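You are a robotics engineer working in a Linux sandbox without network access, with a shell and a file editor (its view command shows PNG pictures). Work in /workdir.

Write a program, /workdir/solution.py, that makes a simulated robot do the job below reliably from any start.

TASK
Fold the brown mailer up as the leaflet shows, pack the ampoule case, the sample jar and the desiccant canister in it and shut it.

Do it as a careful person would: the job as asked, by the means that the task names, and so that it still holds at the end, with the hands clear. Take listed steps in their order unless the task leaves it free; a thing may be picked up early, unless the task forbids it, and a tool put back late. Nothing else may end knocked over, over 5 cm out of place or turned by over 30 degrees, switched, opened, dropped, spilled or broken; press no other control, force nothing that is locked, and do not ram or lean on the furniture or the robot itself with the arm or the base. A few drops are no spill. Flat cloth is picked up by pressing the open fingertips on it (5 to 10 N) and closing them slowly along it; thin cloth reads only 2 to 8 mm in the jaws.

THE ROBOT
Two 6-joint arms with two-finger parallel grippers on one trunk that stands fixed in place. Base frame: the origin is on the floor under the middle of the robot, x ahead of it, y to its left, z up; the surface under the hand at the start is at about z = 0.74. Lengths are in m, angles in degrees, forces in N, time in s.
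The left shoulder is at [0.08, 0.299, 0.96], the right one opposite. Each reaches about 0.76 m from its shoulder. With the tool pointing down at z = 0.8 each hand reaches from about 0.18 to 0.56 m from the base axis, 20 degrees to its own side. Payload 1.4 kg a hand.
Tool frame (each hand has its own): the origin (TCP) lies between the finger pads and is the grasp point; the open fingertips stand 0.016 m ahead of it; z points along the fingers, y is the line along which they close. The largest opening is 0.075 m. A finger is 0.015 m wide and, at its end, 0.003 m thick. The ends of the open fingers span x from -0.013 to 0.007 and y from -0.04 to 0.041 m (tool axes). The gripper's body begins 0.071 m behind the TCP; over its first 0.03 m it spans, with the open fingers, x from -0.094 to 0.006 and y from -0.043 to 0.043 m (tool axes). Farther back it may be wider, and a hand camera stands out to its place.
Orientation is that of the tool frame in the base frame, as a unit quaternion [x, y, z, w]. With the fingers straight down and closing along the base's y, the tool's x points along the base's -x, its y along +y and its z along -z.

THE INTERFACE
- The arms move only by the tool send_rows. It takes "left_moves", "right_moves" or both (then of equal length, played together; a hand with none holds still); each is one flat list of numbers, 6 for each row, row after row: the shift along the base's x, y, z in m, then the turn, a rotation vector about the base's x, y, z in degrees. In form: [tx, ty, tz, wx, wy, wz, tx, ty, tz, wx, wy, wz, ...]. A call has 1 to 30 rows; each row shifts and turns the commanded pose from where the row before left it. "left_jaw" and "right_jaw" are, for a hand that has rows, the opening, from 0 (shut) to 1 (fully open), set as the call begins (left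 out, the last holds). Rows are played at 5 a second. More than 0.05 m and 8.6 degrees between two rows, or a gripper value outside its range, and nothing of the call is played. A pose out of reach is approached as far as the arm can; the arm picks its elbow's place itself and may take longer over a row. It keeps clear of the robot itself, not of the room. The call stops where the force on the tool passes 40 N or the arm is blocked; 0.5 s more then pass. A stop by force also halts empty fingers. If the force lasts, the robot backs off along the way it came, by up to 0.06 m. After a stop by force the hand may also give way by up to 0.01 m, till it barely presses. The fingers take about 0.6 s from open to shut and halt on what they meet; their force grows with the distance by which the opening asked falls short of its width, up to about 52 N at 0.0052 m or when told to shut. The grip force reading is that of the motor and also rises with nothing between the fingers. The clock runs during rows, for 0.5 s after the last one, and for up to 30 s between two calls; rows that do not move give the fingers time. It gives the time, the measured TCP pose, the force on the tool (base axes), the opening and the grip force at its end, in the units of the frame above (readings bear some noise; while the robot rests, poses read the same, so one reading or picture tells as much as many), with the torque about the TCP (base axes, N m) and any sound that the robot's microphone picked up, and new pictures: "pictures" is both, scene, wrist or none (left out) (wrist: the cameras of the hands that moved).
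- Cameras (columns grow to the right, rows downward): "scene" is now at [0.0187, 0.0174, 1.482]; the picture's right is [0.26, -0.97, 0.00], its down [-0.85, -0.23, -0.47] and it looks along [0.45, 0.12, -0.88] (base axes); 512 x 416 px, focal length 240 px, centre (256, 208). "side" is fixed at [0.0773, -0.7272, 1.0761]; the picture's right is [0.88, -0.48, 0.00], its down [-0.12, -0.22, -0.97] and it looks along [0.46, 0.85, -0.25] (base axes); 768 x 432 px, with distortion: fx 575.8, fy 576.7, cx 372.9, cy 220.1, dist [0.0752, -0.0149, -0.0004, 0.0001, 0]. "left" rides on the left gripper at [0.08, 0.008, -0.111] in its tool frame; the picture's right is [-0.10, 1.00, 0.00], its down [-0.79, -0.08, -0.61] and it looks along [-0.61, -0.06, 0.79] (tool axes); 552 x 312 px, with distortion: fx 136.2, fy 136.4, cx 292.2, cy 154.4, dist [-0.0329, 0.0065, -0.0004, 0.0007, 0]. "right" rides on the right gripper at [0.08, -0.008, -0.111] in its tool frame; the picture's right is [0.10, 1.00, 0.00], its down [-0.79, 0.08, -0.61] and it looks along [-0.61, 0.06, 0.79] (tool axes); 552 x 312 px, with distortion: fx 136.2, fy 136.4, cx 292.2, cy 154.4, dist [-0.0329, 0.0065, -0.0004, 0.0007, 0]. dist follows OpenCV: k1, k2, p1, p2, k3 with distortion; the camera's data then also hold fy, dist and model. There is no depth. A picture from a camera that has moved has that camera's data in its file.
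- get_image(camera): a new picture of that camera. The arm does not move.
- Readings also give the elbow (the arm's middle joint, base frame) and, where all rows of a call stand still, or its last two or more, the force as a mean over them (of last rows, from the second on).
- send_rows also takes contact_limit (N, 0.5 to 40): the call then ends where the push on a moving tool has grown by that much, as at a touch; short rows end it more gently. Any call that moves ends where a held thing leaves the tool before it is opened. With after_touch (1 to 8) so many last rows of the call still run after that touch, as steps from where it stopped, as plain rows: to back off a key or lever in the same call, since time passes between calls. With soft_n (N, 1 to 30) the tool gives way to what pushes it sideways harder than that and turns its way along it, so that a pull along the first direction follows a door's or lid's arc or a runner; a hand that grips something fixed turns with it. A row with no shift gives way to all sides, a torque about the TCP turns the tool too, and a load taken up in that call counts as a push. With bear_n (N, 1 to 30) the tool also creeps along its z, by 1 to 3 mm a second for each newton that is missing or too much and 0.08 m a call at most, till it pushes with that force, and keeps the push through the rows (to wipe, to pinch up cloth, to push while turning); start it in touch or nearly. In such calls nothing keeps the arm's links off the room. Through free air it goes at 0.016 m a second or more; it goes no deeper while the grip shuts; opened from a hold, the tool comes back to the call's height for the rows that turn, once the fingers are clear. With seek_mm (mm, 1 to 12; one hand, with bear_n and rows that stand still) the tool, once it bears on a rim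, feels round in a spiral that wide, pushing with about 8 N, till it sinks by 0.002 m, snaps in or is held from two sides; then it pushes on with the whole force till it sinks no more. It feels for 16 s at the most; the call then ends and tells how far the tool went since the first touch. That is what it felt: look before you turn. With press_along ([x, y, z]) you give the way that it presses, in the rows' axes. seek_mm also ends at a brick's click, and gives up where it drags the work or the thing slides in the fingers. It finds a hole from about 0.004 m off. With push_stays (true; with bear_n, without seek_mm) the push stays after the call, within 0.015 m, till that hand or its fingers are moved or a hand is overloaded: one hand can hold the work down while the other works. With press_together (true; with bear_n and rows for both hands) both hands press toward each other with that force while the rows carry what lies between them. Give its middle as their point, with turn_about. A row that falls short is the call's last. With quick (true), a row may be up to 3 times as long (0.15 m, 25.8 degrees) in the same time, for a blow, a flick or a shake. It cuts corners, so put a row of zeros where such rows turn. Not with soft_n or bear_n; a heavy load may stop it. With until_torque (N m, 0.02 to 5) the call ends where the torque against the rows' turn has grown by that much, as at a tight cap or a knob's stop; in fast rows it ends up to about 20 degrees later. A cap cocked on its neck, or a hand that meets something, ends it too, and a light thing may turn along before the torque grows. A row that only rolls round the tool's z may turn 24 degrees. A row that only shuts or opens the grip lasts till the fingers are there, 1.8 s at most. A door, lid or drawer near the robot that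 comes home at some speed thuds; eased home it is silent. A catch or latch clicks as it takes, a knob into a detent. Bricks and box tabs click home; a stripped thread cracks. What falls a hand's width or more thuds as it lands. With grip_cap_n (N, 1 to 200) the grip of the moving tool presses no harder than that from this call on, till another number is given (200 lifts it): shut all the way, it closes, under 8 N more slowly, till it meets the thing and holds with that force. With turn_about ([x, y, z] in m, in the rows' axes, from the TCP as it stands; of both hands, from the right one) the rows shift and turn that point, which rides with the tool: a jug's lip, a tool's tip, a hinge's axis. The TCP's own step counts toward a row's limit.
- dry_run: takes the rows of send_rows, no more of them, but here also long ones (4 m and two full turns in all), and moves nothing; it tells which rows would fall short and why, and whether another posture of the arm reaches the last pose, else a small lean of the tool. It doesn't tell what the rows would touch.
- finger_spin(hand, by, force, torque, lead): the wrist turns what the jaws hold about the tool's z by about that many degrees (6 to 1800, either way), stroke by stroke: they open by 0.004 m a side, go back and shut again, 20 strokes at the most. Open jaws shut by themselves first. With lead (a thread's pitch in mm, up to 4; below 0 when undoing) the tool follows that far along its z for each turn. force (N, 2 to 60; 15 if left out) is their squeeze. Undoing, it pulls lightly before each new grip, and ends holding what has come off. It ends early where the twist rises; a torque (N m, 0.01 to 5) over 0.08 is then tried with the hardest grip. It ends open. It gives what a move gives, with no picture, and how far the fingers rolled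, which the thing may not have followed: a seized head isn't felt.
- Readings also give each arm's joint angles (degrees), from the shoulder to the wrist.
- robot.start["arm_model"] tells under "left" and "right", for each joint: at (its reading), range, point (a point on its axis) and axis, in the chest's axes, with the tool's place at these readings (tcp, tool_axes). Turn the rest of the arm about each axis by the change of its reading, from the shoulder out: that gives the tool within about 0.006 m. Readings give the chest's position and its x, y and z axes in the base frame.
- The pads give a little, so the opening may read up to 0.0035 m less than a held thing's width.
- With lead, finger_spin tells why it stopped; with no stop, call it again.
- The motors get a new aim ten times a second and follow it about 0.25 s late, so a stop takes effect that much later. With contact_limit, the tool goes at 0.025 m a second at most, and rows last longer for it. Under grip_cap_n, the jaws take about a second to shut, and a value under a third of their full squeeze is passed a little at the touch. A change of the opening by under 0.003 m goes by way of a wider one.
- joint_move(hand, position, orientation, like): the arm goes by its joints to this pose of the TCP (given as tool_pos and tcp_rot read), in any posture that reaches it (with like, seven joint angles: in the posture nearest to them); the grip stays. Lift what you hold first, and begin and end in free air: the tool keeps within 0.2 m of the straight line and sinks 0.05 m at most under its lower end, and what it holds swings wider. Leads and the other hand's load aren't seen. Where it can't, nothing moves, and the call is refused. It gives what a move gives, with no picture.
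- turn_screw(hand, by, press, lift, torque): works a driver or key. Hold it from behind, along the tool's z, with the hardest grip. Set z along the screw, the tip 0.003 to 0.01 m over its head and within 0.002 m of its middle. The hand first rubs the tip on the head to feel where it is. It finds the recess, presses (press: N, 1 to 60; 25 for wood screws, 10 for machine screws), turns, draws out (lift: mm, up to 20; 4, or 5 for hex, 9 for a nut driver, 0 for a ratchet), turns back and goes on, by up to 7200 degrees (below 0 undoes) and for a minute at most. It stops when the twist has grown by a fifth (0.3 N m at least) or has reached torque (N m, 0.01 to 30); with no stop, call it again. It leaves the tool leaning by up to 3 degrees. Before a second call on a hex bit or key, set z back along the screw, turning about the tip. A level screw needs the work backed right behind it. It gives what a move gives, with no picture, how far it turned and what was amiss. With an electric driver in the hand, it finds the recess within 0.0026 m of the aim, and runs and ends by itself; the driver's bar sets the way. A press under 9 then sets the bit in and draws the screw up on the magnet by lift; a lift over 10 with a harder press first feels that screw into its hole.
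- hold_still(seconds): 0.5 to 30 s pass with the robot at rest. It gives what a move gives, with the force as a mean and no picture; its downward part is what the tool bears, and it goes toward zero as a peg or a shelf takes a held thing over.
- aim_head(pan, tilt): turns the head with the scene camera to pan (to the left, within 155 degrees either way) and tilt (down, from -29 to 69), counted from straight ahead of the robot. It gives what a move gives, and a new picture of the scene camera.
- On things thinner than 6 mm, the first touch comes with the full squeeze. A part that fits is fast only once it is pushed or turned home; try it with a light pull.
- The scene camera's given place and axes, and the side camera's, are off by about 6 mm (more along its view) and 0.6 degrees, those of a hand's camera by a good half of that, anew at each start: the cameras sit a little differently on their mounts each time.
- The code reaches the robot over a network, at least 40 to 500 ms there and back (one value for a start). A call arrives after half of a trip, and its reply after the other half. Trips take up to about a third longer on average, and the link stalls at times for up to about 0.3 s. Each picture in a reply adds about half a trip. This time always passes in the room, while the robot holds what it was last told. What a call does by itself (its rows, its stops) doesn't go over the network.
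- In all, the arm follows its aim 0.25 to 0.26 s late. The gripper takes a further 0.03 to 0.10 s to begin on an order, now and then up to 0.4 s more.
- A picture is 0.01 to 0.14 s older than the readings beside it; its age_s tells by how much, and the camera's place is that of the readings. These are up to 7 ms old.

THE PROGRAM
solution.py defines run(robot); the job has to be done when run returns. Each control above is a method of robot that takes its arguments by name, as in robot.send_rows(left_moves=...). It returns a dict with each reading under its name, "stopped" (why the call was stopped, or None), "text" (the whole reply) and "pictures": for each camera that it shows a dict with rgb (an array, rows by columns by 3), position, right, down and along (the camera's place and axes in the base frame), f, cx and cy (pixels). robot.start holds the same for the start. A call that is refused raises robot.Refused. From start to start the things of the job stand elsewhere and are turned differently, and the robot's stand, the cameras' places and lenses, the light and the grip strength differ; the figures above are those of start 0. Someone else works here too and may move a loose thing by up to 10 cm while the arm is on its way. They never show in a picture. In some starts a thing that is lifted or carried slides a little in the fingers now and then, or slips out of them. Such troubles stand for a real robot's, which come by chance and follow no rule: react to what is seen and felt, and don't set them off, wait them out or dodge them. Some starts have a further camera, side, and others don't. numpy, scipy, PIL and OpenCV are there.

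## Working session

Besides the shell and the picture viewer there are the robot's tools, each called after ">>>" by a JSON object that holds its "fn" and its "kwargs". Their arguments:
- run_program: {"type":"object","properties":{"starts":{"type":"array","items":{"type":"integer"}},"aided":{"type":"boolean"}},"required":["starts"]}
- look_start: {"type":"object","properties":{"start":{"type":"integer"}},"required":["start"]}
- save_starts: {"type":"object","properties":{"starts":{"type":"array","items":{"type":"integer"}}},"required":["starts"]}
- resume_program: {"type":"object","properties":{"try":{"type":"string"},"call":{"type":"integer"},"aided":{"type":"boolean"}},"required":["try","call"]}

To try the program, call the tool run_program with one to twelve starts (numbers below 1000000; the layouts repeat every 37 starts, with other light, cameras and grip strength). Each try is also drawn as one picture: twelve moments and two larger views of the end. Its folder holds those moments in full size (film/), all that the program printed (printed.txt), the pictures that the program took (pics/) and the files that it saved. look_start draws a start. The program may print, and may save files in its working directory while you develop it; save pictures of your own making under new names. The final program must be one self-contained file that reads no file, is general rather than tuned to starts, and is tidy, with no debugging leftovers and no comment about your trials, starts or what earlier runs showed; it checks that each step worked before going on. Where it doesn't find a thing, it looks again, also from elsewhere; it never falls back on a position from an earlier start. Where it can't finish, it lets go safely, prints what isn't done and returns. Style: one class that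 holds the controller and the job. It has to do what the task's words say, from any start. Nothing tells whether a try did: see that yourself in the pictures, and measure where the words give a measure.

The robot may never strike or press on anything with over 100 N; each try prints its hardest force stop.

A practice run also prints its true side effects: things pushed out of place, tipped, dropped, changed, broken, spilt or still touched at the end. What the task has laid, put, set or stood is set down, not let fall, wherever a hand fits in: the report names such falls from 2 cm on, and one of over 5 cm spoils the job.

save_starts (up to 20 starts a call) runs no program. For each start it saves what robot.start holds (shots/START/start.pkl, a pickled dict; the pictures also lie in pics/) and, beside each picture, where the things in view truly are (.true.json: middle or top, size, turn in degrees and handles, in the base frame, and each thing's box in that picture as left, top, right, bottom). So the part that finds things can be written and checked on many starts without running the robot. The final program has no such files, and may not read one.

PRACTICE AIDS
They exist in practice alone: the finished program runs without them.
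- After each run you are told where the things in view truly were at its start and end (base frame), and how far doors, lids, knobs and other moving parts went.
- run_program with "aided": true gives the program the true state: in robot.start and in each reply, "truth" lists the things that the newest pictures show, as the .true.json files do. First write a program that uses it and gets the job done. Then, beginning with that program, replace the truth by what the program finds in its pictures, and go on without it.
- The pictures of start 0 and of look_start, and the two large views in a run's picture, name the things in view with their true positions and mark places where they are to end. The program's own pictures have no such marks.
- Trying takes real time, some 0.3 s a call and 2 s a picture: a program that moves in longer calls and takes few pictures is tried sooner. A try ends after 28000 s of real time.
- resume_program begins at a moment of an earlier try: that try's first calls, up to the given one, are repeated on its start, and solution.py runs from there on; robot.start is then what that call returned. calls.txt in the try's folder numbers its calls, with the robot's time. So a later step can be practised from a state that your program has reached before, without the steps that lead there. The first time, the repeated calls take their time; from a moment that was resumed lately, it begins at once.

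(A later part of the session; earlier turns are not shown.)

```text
truly, at the end (base frame, m): brown mailer middle [0.432, 0.05, 0.741], turned -88.0 degrees; ampoule case middle [0.431, 0.01, 0.752], turned -178.0 degrees; brown mailer inside top [0.436, 0.05, 0.743], turned -88.0 degrees; sample jar middle [0.449, 0.087, 0.755], turned 169.0 degrees; desiccant canister middle [0.411, 0.06, 0.751], turned 28.0 degrees; brown mailer left wall top middle [0.429, 0.141, 0.799], turned to 92.9 degrees (shut 90.0, open 0.0); brown mailer left front ear middle [0.398, 0.14, 0.769], turned to 89.5 degrees (shut 90.0, open 0.0); brown mailer left outer wall middle [0.429, 0.144, 0.771], turned to 89.5 degrees (shut 90.0, open 0.0); brown mailer left inner wall middle [0.429, 0.137, 0.771], turned to 86.4 degrees (shut 90.0, open 0.0); brown mailer left lid wing middle [0.436, 0.13, 0.776], turned to 98.1 degrees (shut 90.0, open 0.0); brown mailer left back ear middle [0.462, 0.141, 0.771], turned to 89.6 degrees (shut 90.0, open 0.0); hose plug middle [0.44, -0.405, 0.747], turned -180.0 degrees; hose plug middle [0.395, -0.445, 0.747], turned -180.0 degrees; hose plug middle [0.35, -0.49, 0.747], turned -180.0 degrees; brown mailer lid middle [0.438, 0.051, 0.797], turned to 97.3 degrees (shut 90.0, open 0.0); brown mailer front wall middle [0.377, 0.049, 0.77], turned to 89.2 degrees (shut 90.0, open 0.0)
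truly, parts that move: brown mailer right inner wall turns from 90 (shut) to 0 (open) degrees: 0 at the start, 0 to 110.7 on the way, 94 at the end; brown mailer right wall top turns from 90 (shut) to 0 (open) degrees: 0 at the start, 0 to 99.5 on the way, 85.3 at the end; brown mailer right outer wall turns from 90 (shut) to 0 (open) degrees: -0 at the start, -0 to 90.5 on the way, 89.5 at the end; brown mailer front wall turns from 90 (shut) to 0 (open) degrees: 0 at the start, 0 to 160.8 on the way, 89.2 at the end; brown mailer right front ear turns from 90 (shut) to 0 (open) degrees: -0 at the start, -77.6 to 147.1 on the way, 89.5 at the end; brown mailer right back ear turns from 90 (shut) to 0 (open) degrees: 0 at the start, -76.8 to 162.8 on the way, 89.4 at the end; brown mailer left front ear turns from 90 (shut) to 0 (open) degrees: -0 at the start, -77.6 to 159.1 on the way, 89.5 at the end; brown mailer left outer wall turns from 90 (shut) to 0 (open) degrees: -0 at the start, -0 to 90.5 on the way, 89.5 at the end
Setback with laying out the blank: stopped in row 7 (right hand): the force on the tool passed its limit at 40 N (the readings are from after the stop); the commanded pose is now the measured one
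The mailer is folded, packed and shut.

start 195: the program ran to its end; ended at 962 s after 400 calls; force stops 2, the hardest at 40 N; side effects: none; picture: runs/091_start195/film.png
truly, at the start (base frame, m): brown mailer middle [0.445, 0.089, 0.741], turned -96.0 degrees; ampoule case middle [0.47, -0.237, 0.749], turned 113.0 degrees; brown mailer inside top [0.449, 0.088, 0.743], turned -96.0 degrees; sample jar middle [0.377, 0.288, 0.752], turned -97.0 degrees; desiccant canister middle [0.557, 0.297, 0.748], turned 154.0 degrees; brown mailer left front ear middle [0.375, 0.21, 0.741], turned to -0.0 degrees (shut 90.0, open 0.0); brown mailer left wall top middle [0.461, 0.243, 0.741], turned to 0.0 degrees (shut 90.0, open 0.0); brown mailer right front ear middle [0.352, -0.016, 0.741], turned to -0.0 degrees (shut 90.0, open 0.0); brown mailer left outer wall middle [0.458, 0.21, 0.741], turned to -0.0 degrees (shut 90.0, open 0.0); brown mailer left inner wall middle [0.464, 0.274, 0.741], turned to 0.0 degrees (shut 90.0, open 0.0); brown mailer front wall middle [0.363, 0.097, 0.741], turned to 0.0 degrees (shut 90.0, open 0.0); brown mailer right wall top middle [0.429, -0.065, 0.741], turned to 0.0 degrees (shut 90.0, open 0.0); brown mailer right outer wall middle [0.432, -0.033, 0.741], turned to -0.0 degrees (shut 90.0, open 0.0); brown mailer right inner wall middle [0.425, -0.097, 0.741], turned to 0.0 degrees (shut 90.0, open 0.0); brown mailer left back ear middle [0.538, 0.193, 0.741], turned to 0.0 degrees (shut 90.0, open 0.0); brown mailer back wall middle [0.528, 0.08, 0.741], turned to -0.0 degrees (shut 90.0, open 0.0)
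truly, at the end (base frame, m): brown mailer middle [0.435, 0.056, 0.741], turned -91.0 degrees; ampoule case middle [0.434, 0.015, 0.752], turned 179.0 degrees; brown mailer inside top [0.439, 0.056, 0.743], turned -91.0 degrees; sample jar middle [0.456, 0.089, 0.755], turned -96.0 degrees; desiccant canister middle [0.411, 0.063, 0.751], turned 154.0 degrees; brown mailer left wall top middle [0.437, 0.146, 0.799], turned to 93.2 degrees (shut 90.0, open 0.0); brown mailer left front ear middle [0.407, 0.147, 0.769], turned to 89.5 degrees (shut 90.0, open 0.0); brown mailer left outer wall middle [0.437, 0.149, 0.771], turned to 89.5 degrees (shut 90.0, open 0.0); brown mailer left inner wall middle [0.437, 0.142, 0.771], turned to 86.1 degrees (shut 90.0, open 0.0); brown mailer left lid wing middle [0.443, 0.135, 0.776], turned to 98.6 degrees (shut 90.0, open 0.0); brown mailer left back ear middle [0.47, 0.145, 0.771], turned to 89.7 degrees (shut 90.0, open 0.0); brown mailer lid middle [0.441, 0.056, 0.797], turned to 97.3 degrees (shut 90.0, open 0.0); brown mailer front wall middle [0.381, 0.057, 0.77], turned to 90.0 degrees (shut 90.0, open 0.0); brown mailer tuck flap middle [0.386, 0.057, 0.769], turned to 81.6 degrees (shut 90.0, open 0.0); brown mailer right wall top middle [0.433, -0.034, 0.8], turned to 81.7 degrees (shut 90.0, open 0.0); hose plug middle [0.49, -0.455, 0.747], turned -180.0 degrees
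truly, parts that move: brown mailer left front ear turns from 90 (shut) to 0 (open) degrees: -0 at the start, -75.9 to 157.4 on the way, 89.5 at the end; brown mailer left wall top turns from 90 (shut) to 0 (open) degrees: 0 at the start, -0.1 to 98.5 on the way, 93.2 at the end; brown mailer right front ear turns from 90 (shut) to 0 (open) degrees: -0 at the start, -75.9 to 150.8 on the way, 89.5 at the end; brown mailer left outer wall turns from 90 (shut) to 0 (open) degrees: -0 at the start, -0 to 90.5 on the way, 89.5 at the end; brown mailer left inner wall turns from 90 (shut) to 0 (open) degrees: 0 at the start, 0 to 108.8 on the way, 86.1 at the end; brown mailer front wall turns from 90 (shut) to 0 (open) degrees: 0 at the start, 0 to 160.2 on the way, 90 at the end; brown mailer right wall top turns from 90 (shut) to 0 (open) degrees: 0 at the start, 0 to 99.4 on the way, 81.7 at the end; brown mailer right outer wall turns from 90 (shut) to 0 (open) degrees: -0 at the start, -0.2 to 90.5 on the way, 89.6 at the end
The mailer is folded, packed and shut.

start 196: the program ran to its end; ended at 992 s after 409 calls; force stops 0; side effects: none; picture: runs/091_start196/film.png
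truly, at the start (base frame, m): brown mailer middle [0.493, 0.22, 0.741], turned 87.0 degrees; ampoule case middle [0.337, -0.191, 0.749], turned -145.0 degrees; brown mailer inside top [0.489, 0.22, 0.743], turned 87.0 degrees; sample jar middle [0.397, 0.416, 0.752], turned -22.0 degrees; desiccant canister middle [0.269, 0.424, 0.748], turned 21.0 degrees; brown mailer right lid wing middle [0.334, 0.332, 0.741], turned to 0.0 degrees (shut 90.0, open 0.0); brown mailer tuck flap middle [0.251, 0.233, 0.741], turned to -0.0 degrees (shut 90.0, open 0.0); brown mailer lid middle [0.328, 0.229, 0.741], turned to -0.0 degrees (shut 90.0, open 0.0); brown mailer left lid wing middle [0.322, 0.126, 0.741], turned to 0.0 degrees (shut 90.0, open 0.0); brown mailer right back ear middle [0.418, 0.338, 0.741], turned to 0.0 degrees (shut 90.0, open 0.0); brown mailer left back ear middle [0.405, 0.111, 0.741], turned to 0.0 degrees (shut 90.0, open 0.0); brown mailer back wall middle [0.41, 0.224, 0.741], turned to -0.0 degrees (shut 90.0, open 0.0); brown mailer left inner wall middle [0.482, 0.033, 0.741], turned to 0.0 degrees (shut 90.0, open 0.0); brown mailer left wall top middle [0.484, 0.065, 0.741], turned to 0.0 degrees (shut 90.0, open 0.0); brown mailer right outer wall middle [0.5, 0.342, 0.741], turned to -0.0 degrees (shut 90.0, open 0.0); brown mailer left outer wall middle [0.486, 0.097, 0.741], turned to -0.0 degrees (shut 90.0, open 0.0)
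truly, at the end (base frame, m): brown mailer middle [0.438, 0.055, 0.741], turned -93.0 degrees; ampoule case middle [0.438, 0.019, 0.752], turned 177.0 degrees; brown mailer inside top [0.442, 0.055, 0.743], turned -93.0 degrees; sample jar middle [0.457, 0.089, 0.755], turned -105.0 degrees; desiccant canister middle [0.42, 0.065, 0.751], turned -71.0 degrees; brown mailer left wall top middle [0.443, 0.145, 0.799], turned to 93.0 degrees (shut 90.0, open 0.0); brown mailer left front ear middle [0.412, 0.147, 0.769], turned to 89.9 degrees (shut 90.0, open 0.0); brown mailer left outer wall middle [0.443, 0.149, 0.771], turned to 89.5 degrees (shut 90.0, open 0.0); brown mailer left inner wall middle [0.442, 0.141, 0.771], turned to 86.2 degrees (shut 90.0, open 0.0); brown mailer left lid wing middle [0.448, 0.134, 0.776], turned to 97.7 degrees (shut 90.0, open 0.0); hose plug middle [0.39, -0.455, 0.747], turned -180.0 degrees; brown mailer left back ear middle [0.475, 0.143, 0.771], turned to 89.8 degrees (shut 90.0, open 0.0); hose plug middle [0.345, -0.495, 0.747], turned -180.0 degrees; brown mailer lid middle [0.444, 0.055, 0.797], turned to 96.8 degrees (shut 90.0, open 0.0); brown mailer front wall middle [0.384, 0.058, 0.77], turned to 90.2 degrees (shut 90.0, open 0.0); brown mailer tuck flap middle [0.389, 0.058, 0.769], turned to 82.1 degrees (shut 90.0, open 0.0)
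truly, parts that move: brown mailer right lid wing turns from 90 (shut) to 0 (open) degrees: 0 at the start, 0 to 172 on the way, 98.2 at the end; brown mailer tuck flap turns from 90 (shut) to 0 (open) degrees: -0 at the start, -1.3 to 116.5 on the way, 82.1 at the end; brown mailer lid turns from 90 (shut) to 0 (open) degrees: -0 at the start, -83.4 to 96.9 on the way, 96.8 at the end; brown mailer left lid wing turns from 90 (shut) to 0 (open) degrees: 0 at the start, -0.2 to 172 on the way, 97.7 at the end; brown mailer right back ear turns from 90 (shut) to 0 (open) degrees: 0 at the start, -75.6 to 165.6 on the way, 89.4 at the end; brown mailer left back ear turns from 90 (shut) to 0 (open) degrees: 0 at the start, -75.6 to 157.5 on the way, 89.8 at the end; brown mailer back wall turns from 90 (shut) to 0 (open) degrees: -0 at the start, -0.2 to 160.2 on the way, 85.7 at the end; brown mailer left inner wall turns from 90 (shut) to 0 (open) degrees: 0 at the start, 0 to 110.4 on the way, 86.2 at the end
The mailer is folded, packed and shut.

start 198: the program ran to its end; ended at 814 s after 374 calls; force stops 0; side effects: none; picture: runs/091_start198/film.png
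truly, at the start (base frame, m): brown mailer middle [0.383, -0.077, 0.741], turned 37.0 degrees; ampoule case middle [0.382, -0.33, 0.749], turned 64.0 degrees; brown mailer inside top [0.381, -0.074, 0.743], turned 37.0 degrees; sample jar middle [0.456, 0.255, 0.752], turned 12.0 degrees; desiccant canister middle [0.369, 0.293, 0.748], turned 107.0 degrees; brown mailer tuck flap middle [0.237, 0.116, 0.741], turned to -0.0 degrees (shut 90.0, open 0.0); brown mailer lid middle [0.284, 0.054, 0.741], turned to -0.0 degrees (shut 90.0, open 0.0); brown mailer left back ear middle [0.243, -0.08, 0.741], turned to 0.0 degrees (shut 90.0, open 0.0); brown mailer left outer wall middle [0.285, -0.151, 0.741], turned to -0.0 degrees (shut 90.0, open 0.0); brown mailer left wall top middle [0.259, -0.17, 0.741], turned to 0.0 degrees (shut 90.0, open 0.0); brown mailer right lid wing middle [0.366, 0.117, 0.741], turned to 0.0 degrees (shut 90.0, open 0.0); brown mailer left lid wing middle [0.201, -0.007, 0.741], turned to 0.0 degrees (shut 90.0, open 0.0); brown mailer left inner wall middle [0.234, -0.189, 0.741], turned to 0.0 degrees (shut 90.0, open 0.0); brown mailer back wall middle [0.333, -0.011, 0.741], turned to -0.0 degrees (shut 90.0, open 0.0); brown mailer left front ear middle [0.341, -0.21, 0.741], turned to -0.0 degrees (shut 90.0, open 0.0); brown mailer right back ear middle [0.424, 0.057, 0.741], turned to 0.0 degrees (shut 90.0, open 0.0)
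truly, at the end (base frame, m): brown mailer middle [0.443, 0.059, 0.741], turned -92.0 degrees; ampoule case middle [0.439, 0.016, 0.752], turned -3.0 degrees; brown mailer inside top [0.447, 0.059, 0.743], turned -92.0 degrees; sample jar middle [0.463, 0.092, 0.755], turned 18.0 degrees; desiccant canister middle [0.424, 0.066, 0.751], turned 107.0 degrees; brown mailer left wall top middle [0.446, 0.149, 0.8], turned to 81.9 degrees (shut 90.0, open 0.0); brown mailer left lid wing middle [0.529, 0.149, 0.848], turned to 56.5 degrees (shut 90.0, open 0.0); brown mailer left front ear middle [0.416, 0.15, 0.769], turned to 89.5 degrees (shut 90.0, open 0.0); brown mailer left outer wall middle [0.446, 0.152, 0.771], turned to 89.6 degrees (shut 90.0, open 0.0); brown mailer left inner wall middle [0.446, 0.145, 0.772], turned to 97.3 degrees (shut 90.0, open 0.0); brown mailer left back ear middle [0.477, 0.148, 0.769], turned to 89.5 degrees (shut 90.0, open 0.0); hose plug middle [0.39, -0.455, 0.747], turned -180.0 degrees; hose plug middle [0.345, -0.495, 0.747], turned -180.0 degrees; brown mailer front wall middle [0.389, 0.061, 0.77], turned to 90.2 degrees (shut 90.0, open 0.0); brown mailer right lid wing middle [0.522, -0.039, 0.848], turned to 53.7 degrees (shut 90.0, open 0.0); brown mailer lid middle [0.536, 0.055, 0.835], turned to -46.9 degrees (shut 90.0, open 0.0)
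truly, parts that move: brown mailer tuck flap turns from 90 (shut) to 0 (open) degrees: -0 at the start, -1.2 to 5.8 on the way, -0.8 at the end; brown mailer lid turns from 90 (shut) to 0 (open) degrees: -0 at the start, -82.4 to 83.5 on the way, -46.9 at the end; brown mailer left back ear turns from 90 (shut) to 0 (open) degrees: 0 at the start, -70.6 to 161 on the way, 89.5 at the end; brown mailer left outer wall turns from 90 (shut) to 0 (open) degrees: -0 at the start, -0 to 90.4 on the way, 89.6 at the end; brown mailer left wall top turns from 90 (shut) to 0 (open) degrees: 0 at the start, -0.2 to 99.3 on the way, 81.9 at the end; brown mailer right lid wing turns from 90 (shut) to 0 (open) degrees: 0 at the start, 0 to 106.9 on the way, 53.7 at the end; brown mailer left lid wing turns from 90 (shut) to 0 (open) degrees: 0 at the start, -0.1 to 110.9 on the way, 56.5 at the end; brown mailer left inner wall turns from 90 (shut) to 0 (open) degrees: 0 at the start, 0 to 110.4 on the way, 97.3 at the end
Setback with the front wall: the fingers slip off the end of the lid
Setback with the left wing: the right hand slipped off what it should press
Setback with the left wing: the right hand slipped off what it should press
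Setback with the left wing: the right hand slipped off what it should press
Setback with the left wing: the right hand slipped off what it should press
Gave up: could not manage the left wing. Not done: folding the wings, shutting the lid.

start 199: the program ran to its end; ended at 850 s after 370 calls; force stops 0; side effects: none; picture: runs/091_start199/film.png
truly, at the start (base frame, m): brown mailer middle [0.461, 0.094, 0.741], turned 12.0 degrees; ampoule case middle [0.46, -0.208, 0.749], turned -70.0 degrees; brown mailer inside top [0.46, 0.097, 0.743], turned 12.0 degrees; sample jar middle [0.554, 0.407, 0.752], turned -67.0 degrees; desiccant canister middle [0.283, 0.317, 0.748], turned 1.0 degrees; brown mailer left inner wall middle [0.279, 0.054, 0.741], turned to 0.0 degrees (shut 90.0, open 0.0); brown mailer left wall top middle [0.31, 0.061, 0.741], turned to 0.0 degrees (shut 90.0, open 0.0); brown mailer left front ear middle [0.367, -0.01, 0.741], turned to -0.0 degrees (shut 90.0, open 0.0); brown mailer left outer wall middle [0.341, 0.068, 0.741], turned to -0.0 degrees (shut 90.0, open 0.0); brown mailer left lid wing middle [0.326, 0.233, 0.741], turned to 0.0 degrees (shut 90.0, open 0.0); brown mailer left back ear middle [0.333, 0.149, 0.741], turned to 0.0 degrees (shut 90.0, open 0.0); brown mailer lid middle [0.427, 0.254, 0.741], turned to -0.0 degrees (shut 90.0, open 0.0); brown mailer tuck flap middle [0.41, 0.33, 0.741], turned to -0.0 degrees (shut 90.0, open 0.0); brown mailer front wall middle [0.479, 0.013, 0.741], turned to 0.0 degrees (shut 90.0, open 0.0); brown mailer back wall middle [0.444, 0.175, 0.741], turned to -0.0 degrees (shut 90.0, open 0.0); brown mailer right lid wing middle [0.527, 0.277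, 0.741], turned to 0.0 degrees (shut 90.0, open 0.0)
truly, at the end (base frame, m): brown mailer middle [0.432, 0.06, 0.741], turned -89.0 degrees; ampoule case middle [0.433, 0.018, 0.752], turned 1.0 degrees; brown mailer inside top [0.436, 0.06, 0.743], turned -89.0 degrees; sample jar middle [0.451, 0.098, 0.755], turned -48.0 degrees; desiccant canister middle [0.408, 0.069, 0.751], turned 59.0 degrees; brown mailer left wall top middle [0.43, 0.15, 0.8], turned to 84.3 degrees (shut 90.0, open 0.0); brown mailer left front ear middle [0.4, 0.149, 0.769], turned to 89.9 degrees (shut 90.0, open 0.0); brown mailer left outer wall middle [0.43, 0.153, 0.771], turned to 89.5 degrees (shut 90.0, open 0.0); brown mailer left inner wall middle [0.43, 0.146, 0.772], turned to 95.0 degrees (shut 90.0, open 0.0); brown mailer left lid wing middle [0.438, 0.139, 0.776], turned to 98.3 degrees (shut 90.0, open 0.0); brown mailer left back ear middle [0.464, 0.15, 0.771], turned to 89.8 degrees (shut 90.0, open 0.0); hose plug middle [0.44, -0.455, 0.747], turned -180.0 degrees; brown mailer lid middle [0.439, 0.06, 0.797], turned to 98.3 degrees (shut 90.0, open 0.0); brown mailer front wall middle [0.378, 0.059, 0.77], turned to 89.9 degrees (shut 90.0, open 0.0); hose plug middle [0.395, -0.495, 0.747], turned -180.0 degrees; brown mailer tuck flap middle [0.384, 0.059, 0.769], turned to 80.4 degrees (shut 90.0, open 0.0)
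truly, parts that move: brown mailer left inner wall turns from 90 (shut) to 0 (open) degrees: 0 at the start, -0.1 to 110.5 on the way, 95 at the end; brown mailer left wall top turns from 90 (shut) to 0 (open) degrees: 0 at the start, 0 to 99.4 on the way, 84.3 at the end; brown mailer left front ear turns from 90 (shut) to 0 (open) degrees: -0 at the start, -74.4 to 171.9 on the way, 89.9 at the end; brown mailer left outer wall turns from 90 (shut) to 0 (open) degrees: -0 at the start, -0 to 90.5 on the way, 89.5 at the end; brown mailer left lid wing turns from 90 (shut) to 0 (open) degrees: 0 at the start, 0 to 172 on the way, 98.3 at the end; brown mailer left back ear turns from 90 (shut) to 0 (open) degrees: 0 at the start, -76.1 to 158.5 on the way, 89.8 at the end; brown mailer lid turns from 90 (shut) to 0 (open) degrees: -0 at the start, -82.9 to 98.4 on the way, 98.3 at the end; brown mailer tuck flap turns from 90 (shut) to 0 (open) degrees: -0 at the start, -3.7 to 116.5 on the way, 80.4 at the end
The mailer is folded, packed and shut.

start 200: the program ran to its end; ended at 920 s after 404 calls; force stops 0; side effects: none; picture: runs/091_start200/film.png
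truly, at the start (base frame, m): brown mailer middle [0.435, -0.046, 0.741], turned -61.0 degrees; ampoule case middle [0.36, -0.277, 0.749], turned 141.0 degrees; brown mailer inside top [0.439, -0.044, 0.743], turned -61.0 degrees; sample jar middle [0.333, 0.205, 0.752], turned 14.0 degrees; desiccant canister middle [0.427, 0.316, 0.748], turned 52.0 degrees; brown mailer front wall middle [0.363, -0.086, 0.741], turned to 0.0 degrees (shut 90.0, open 0.0); brown mailer left front ear middle [0.309, 0.013, 0.741], turned to -0.0 degrees (shut 90.0, open 0.0); brown mailer left inner wall middle [0.344, 0.117, 0.741], turned to 0.0 degrees (shut 90.0, open 0.0); brown mailer right front ear middle [0.42, -0.185, 0.741], turned to -0.0 degrees (shut 90.0, open 0.0); brown mailer left wall top middle [0.36, 0.089, 0.741], turned to 0.0 degrees (shut 90.0, open 0.0); brown mailer left outer wall middle [0.375, 0.061, 0.741], turned to -0.0 degrees (shut 90.0, open 0.0); brown mailer right outer wall middle [0.495, -0.153, 0.741], turned to -0.0 degrees (shut 90.0, open 0.0); brown mailer left back ear middle [0.451, 0.093, 0.741], turned to 0.0 degrees (shut 90.0, open 0.0); brown mailer back wall middle [0.508, -0.005, 0.741], turned to -0.0 degrees (shut 90.0, open 0.0); brown mailer right wall top middle [0.511, -0.181, 0.741], turned to 0.0 degrees (shut 90.0, open 0.0); brown mailer right inner wall middle [0.527, -0.209, 0.741], turned to 0.0 degrees (shut 90.0, open 0.0)
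truly, at the end (base frame, m): brown mailer middle [0.449, 0.043, 0.741], turned -88.0 degrees; ampoule case middle [0.449, 0.0, 0.752], turned -178.0 degrees; brown mailer inside top [0.453, 0.044, 0.743], turned -88.0 degrees; sample jar middle [0.461, 0.078, 0.755], turned 50.0 degrees; desiccant canister middle [0.427, 0.049, 0.751], turned 53.0 degrees; brown mailer left wall top middle [0.446, 0.134, 0.799], turned to 92.6 degrees (shut 90.0, open 0.0); brown mailer left front ear middle [0.415, 0.132, 0.77], turned to 89.5 degrees (shut 90.0, open 0.0); brown mailer left outer wall middle [0.445, 0.137, 0.771], turned to 89.5 degrees (shut 90.0, open 0.0); brown mailer left inner wall middle [0.446, 0.13, 0.771], turned to 86.7 degrees (shut 90.0, open 0.0); brown mailer left lid wing middle [0.452, 0.123, 0.776], turned to 98.4 degrees (shut 90.0, open 0.0); brown mailer left back ear middle [0.478, 0.135, 0.771], turned to 89.5 degrees (shut 90.0, open 0.0); hose plug middle [0.44, -0.455, 0.747], turned -180.0 degrees; hose plug middle [0.395, -0.495, 0.747], turned -180.0 degrees; brown mailer lid middle [0.455, 0.044, 0.797], turned to 96.4 degrees (shut 90.0, open 0.0); brown mailer right wall top middle [0.453, -0.047, 0.8], turned to 81.6 degrees (shut 90.0, open 0.0); brown mailer front wall middle [0.395, 0.041, 0.77], turned to 88.5 degrees (shut 90.0, open 0.0)
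truly, parts that move: brown mailer front wall turns from 90 (shut) to 0 (open) degrees: 0 at the start, 0 to 160.2 on the way, 88.5 at the end; brown mailer left front ear turns from 90 (shut) to 0 (open) degrees: -0 at the start, -75.8 to 157.6 on the way, 89.5 at the end; brown mailer left inner wall turns from 90 (shut) to 0 (open) degrees: 0 at the start, 0 to 110.9 on the way, 86.7 at the end; brown mailer right front ear turns from 90 (shut) to 0 (open) degrees: -0 at the start, -75.8 to 145.2 on the way, 89.5 at the end; brown mailer left wall top turns from 90 (shut) to 0 (open) degrees: 0 at the start, -0.2 to 99.3 on the way, 92.6 at the end; brown mailer left outer wall turns from 90 (shut) to 0 (open) degrees: -0 at the start, -0 to 90.5 on the way, 89.5 at the end; brown mailer right outer wall turns from 90 (shut) to 0 (open) degrees: -0 at the start, -0.1 to 90.5 on the way, 89.5 at the end; brown mailer left back ear turns from 90 (shut) to 0 (open) degrees: 0 at the start, -77.6 to 162.4 on the way, 89.5 at the end
Setback with packing the sample jar: the sample jar has moved
The mailer is folded, packed and shut.

start 201: the program ran to its end; ended at 961 s after 430 calls; force stops 0; side effects: none; picture: runs/091_start201/film.png
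truly, at the start (base frame, m): brown mailer middle [0.558, 0.22, 0.741], turned 33.0 degrees; ampoule case middle [0.374, -0.132, 0.749], turned -56.0 degrees; brown mailer inside top [0.556, 0.223, 0.743], turned 33.0 degrees; sample jar middle [0.386, 0.519, 0.752], turned -30.0 degrees; desiccant canister middle [0.637, 0.406, 0.748], turned 83.0 degrees; brown mailer tuck flap middle [0.424, 0.422, 0.741], turned to -0.0 degrees (shut 90.0, open 0.0); brown mailer left lid wing middle [0.381, 0.3, 0.741], turned to 0.0 degrees (shut 90.0, open 0.0); brown mailer lid middle [0.467, 0.357, 0.741], turned to -0.0 degrees (shut 90.0, open 0.0); brown mailer left inner wall middle [0.402, 0.117, 0.741], turned to 0.0 degrees (shut 90.0, open 0.0); brown mailer left back ear middle [0.418, 0.225, 0.741], turned to 0.0 degrees (shut 90.0, open 0.0); brown mailer left wall top middle [0.429, 0.134, 0.741], turned to 0.0 degrees (shut 90.0, open 0.0); brown mailer back wall middle [0.512, 0.289, 0.741], turned to -0.0 degrees (shut 90.0, open 0.0); brown mailer right lid wing middle [0.553, 0.414, 0.741], turned to 0.0 degrees (shut 90.0, open 0.0); brown mailer left outer wall middle [0.456, 0.152, 0.741], turned to -0.0 degrees (shut 90.0, open 0.0); brown mailer left front ear middle [0.508, 0.089, 0.741], turned to -0.0 degrees (shut 90.0, open 0.0); brown mailer right back ear middle [0.608, 0.35, 0.741], turned to 0.0 degrees (shut 90.0, open 0.0)
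truly, at the end (base frame, m): brown mailer middle [0.427, 0.055, 0.741], turned -88.0 degrees; ampoule case middle [0.428, 0.018, 0.752], turned -178.0 degrees; brown mailer inside top [0.431, 0.055, 0.743], turned -88.0 degrees; sample jar middle [0.441, 0.089, 0.755], turned -91.0 degrees; desiccant canister middle [0.407, 0.062, 0.751], turned 77.0 degrees; brown mailer left wall top middle [0.424, 0.145, 0.8], turned to 84.5 degrees (shut 90.0, open 0.0); brown mailer left front ear middle [0.393, 0.143, 0.769], turned to 89.5 degrees (shut 90.0, open 0.0); brown mailer left outer wall middle [0.424, 0.148, 0.771], turned to 89.5 degrees (shut 90.0, open 0.0); brown mailer left inner wall middle [0.424, 0.141, 0.772], turned to 94.8 degrees (shut 90.0, open 0.0); brown mailer left lid wing middle [0.431, 0.134, 0.776], turned to 97.8 degrees (shut 90.0, open 0.0); brown mailer left back ear middle [0.457, 0.146, 0.771], turned to 89.7 degrees (shut 90.0, open 0.0); hose plug middle [0.445, -0.395, 0.747], turned -180.0 degrees; hose plug middle [0.4, -0.44, 0.747], turned -180.0 degrees; hose plug middle [0.49, -0.355, 0.747], turned -180.0 degrees; hose plug middle [0.355, -0.475, 0.747], turned -180.0 degrees; brown mailer lid middle [0.434, 0.055, 0.797], turned to 97.8 degrees (shut 90.0, open 0.0)
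truly, parts that move: brown mailer tuck flap turns from 90 (shut) to 0 (open) degrees: -0 at the start, -1.2 to 116.5 on the way, 81 at the end; brown mailer left lid wing turns from 90 (shut) to 0 (open) degrees: 0 at the start, 0 to 172 on the way, 97.8 at the end; brown mailer lid turns from 90 (shut) to 0 (open) degrees: -0 at the start, -84.1 to 97.9 on the way, 97.8 at the end; brown mailer left inner wall turns from 90 (shut) to 0 (open) degrees: 0 at the start, 0 to 110.7 on the way, 94.8 at the end; brown mailer left back ear turns from 90 (shut) to 0 (open) degrees: 0 at the start, -76.9 to 161.7 on the way, 89.7 at the end; brown mailer left wall top turns from 90 (shut) to 0 (open) degrees: 0 at the start, -0.1 to 99.1 on the way, 84.5 at the end; brown mailer back wall turns from 90 (shut) to 0 (open) degrees: -0 at the start, -0.8 to 160.5 on the way, 84.7 at the end; brown mailer right lid wing turns from 90 (shut) to 0 (open) degrees: 0 at the start, 0 to 172 on the way, 98.2 at the end
Setback with shutting the lid: the mailer is not seen as expected
The mailer is folded, packed and shut.
```

```bash
cd /workdir; wc -l p?.py; grep -n "press_rim\|SEE\|!!\|STAGE\|stage" runs/091_start198/out.txt | tail -60
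```

```text
   312 p0.py
   288 p1.py
   108 p2.py
    83 p3.py
   290 p4.py
   329 p5.py
   620 p6.py
  2030 total
1:== stage 0 call 0 t=0
4:2 SEE 375,-68,37 err -8,9,0 s 0.1s 
17:6 SEE 374,-79,37 err -9,-2,0 s l r 0.3s 
19:== stage 1 call 6 t=16
44:29 SEE 372,-79,37 err -11,-2,0 s l r 0.5s 
45:== stage 2 call 29 t=60
56:39 SEE 445,86,118 err -9,-3,0 s l r 0.8s 
66:48 SEE 398,118,163 err -10,-3,0 s l r 0.7s 
72:54 SEE 393,120,167 err -11,-2,0 s l r 0.4s 
73:== stage 3 call 54 t=116
91:!! Setback with the front wall: the fingers slip off the end of the lid
96:78 SEE 394,120,167 err -10,-2,-1 front=-1(0) Lfe=0(0) Rfe=-0(0) lid=1(2) back=0(-1) s l r 0.8s 
106:88 SEE 392,120,167 err -12,-2,0 front=16(16) Lfe=1(0) Rfe=-1(0) lid=12(12) back=-1(-1) s l r 0.9s 
119:104 SEE 392,119,167 err -11,-2,0 front=95(96) Lfe=-44(-44) Rfe=-44(-44) lid=12(12) back=-1(0) s l r 0.9s 
136:124 SEE 392,119,167 err -11,-2,0 back=90(89) Lbe=-11(-39) Rbe=-41 lid=-46(-45) tuck=-1(-1) front=95(96) s l r 1.0s 
137:== stage 4 call 124 t=289
143:132 SEE 422,57,-90 err -12,-1,0 s l r 0.4s 
144:== stage 5 call 132 t=314
167:158 SEE 420,57,-88 err -11,-1,0 Rfe=100(88) Rbe=91(92) front=83(84) back=80(80) lid=-45 s l r 0.6s 
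190:184 SEE 419,56,-89 err -10,-2,0 Lfe=90(92) Lbe=92(94) front=79(80) back=70(70) lid=-45 s l r 0.5s 
209:206 SEE 428,57,-93 err -11,-2,0 Rout=26(26) front=90(91) back=90(90) s l r 0.5s 
228:228 SEE 434,55,-90 err -11,-2,0 Lout=25(25) front=90(90) back=90(90) s l r 0.6s 
249:252 SEE 435,54,-90 err -11,-2,0 Rout=90(90) Rrim=83(82) Rinn=92(97) s l r 0.4s 
273:280 press_rim/press L -88,-2,63 e2,-2,0 F0,1,-5 Linn=98 Lrim=81
274:281 press_rim/press L -85,-2,63 e5,-2,0 F0,0,-23 Lrim=82
276:283 SEE 436,55,-90 err -10,-2,0 Lout=87(90) Lrim=86(82) Linn=96(97) s l r 0.5s 
277:== stage 6 call 283 t=636
317:320 SEE 436,55,-90 err -10,-2,0 s l r 0.4s 
318:== stage 7 call 320 t=710
329:331 SEE 432,56,-92 err -11,-3,0 Lwin=56(56) Rwin=59(54) lid=-43 s l r 0.5s 
331:333 press_rim/press R 105,-26,46 e12,-16,-19 F0,0,1 g6 
332:!! Setback with the left wing: the right hand slipped off what it should press
337:340 SEE 434,56,-92 err -9,-3,0 Lwin=56(56) Rwin=58(54) lid=-44 s l r 0.5s 
339:342 press_rim/press R 106,-26,45 e13,-16,-19 F0,0,2 g4 
340:!! Setback with the left wing: the right hand slipped off what it should press
345:349 SEE 433,56,-92 err -10,-3,0 Lwin=57(56) Rwin=57(54) lid=-42 s l r 0.4s 
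347:351 press_rim/press R 105,-24,46 e13,-14,-19 F0,0,1 g4 
348:!! Setback with the left wing: the right hand slipped off what it should press
353:358 SEE 433,56,-92 err -10,-3,0 Lwin=54(56) Rwin=58(54) lid=-44 s l r 0.5s 
355:360 press_rim/press R 106,-24,48 e13,-14,-17 F0,0,0 g4 
356:!! Setback with the left wing: the right hand slipped off what it should press
361:367 SEE 433,56,-92 err -10,-3,0 Lwin=53(56) Rwin=58(54) lid=-43 s l r 0.5s 
362:!! Gave up: could not manage the left wing. Not done: folding the wings, shutting the lid.
```

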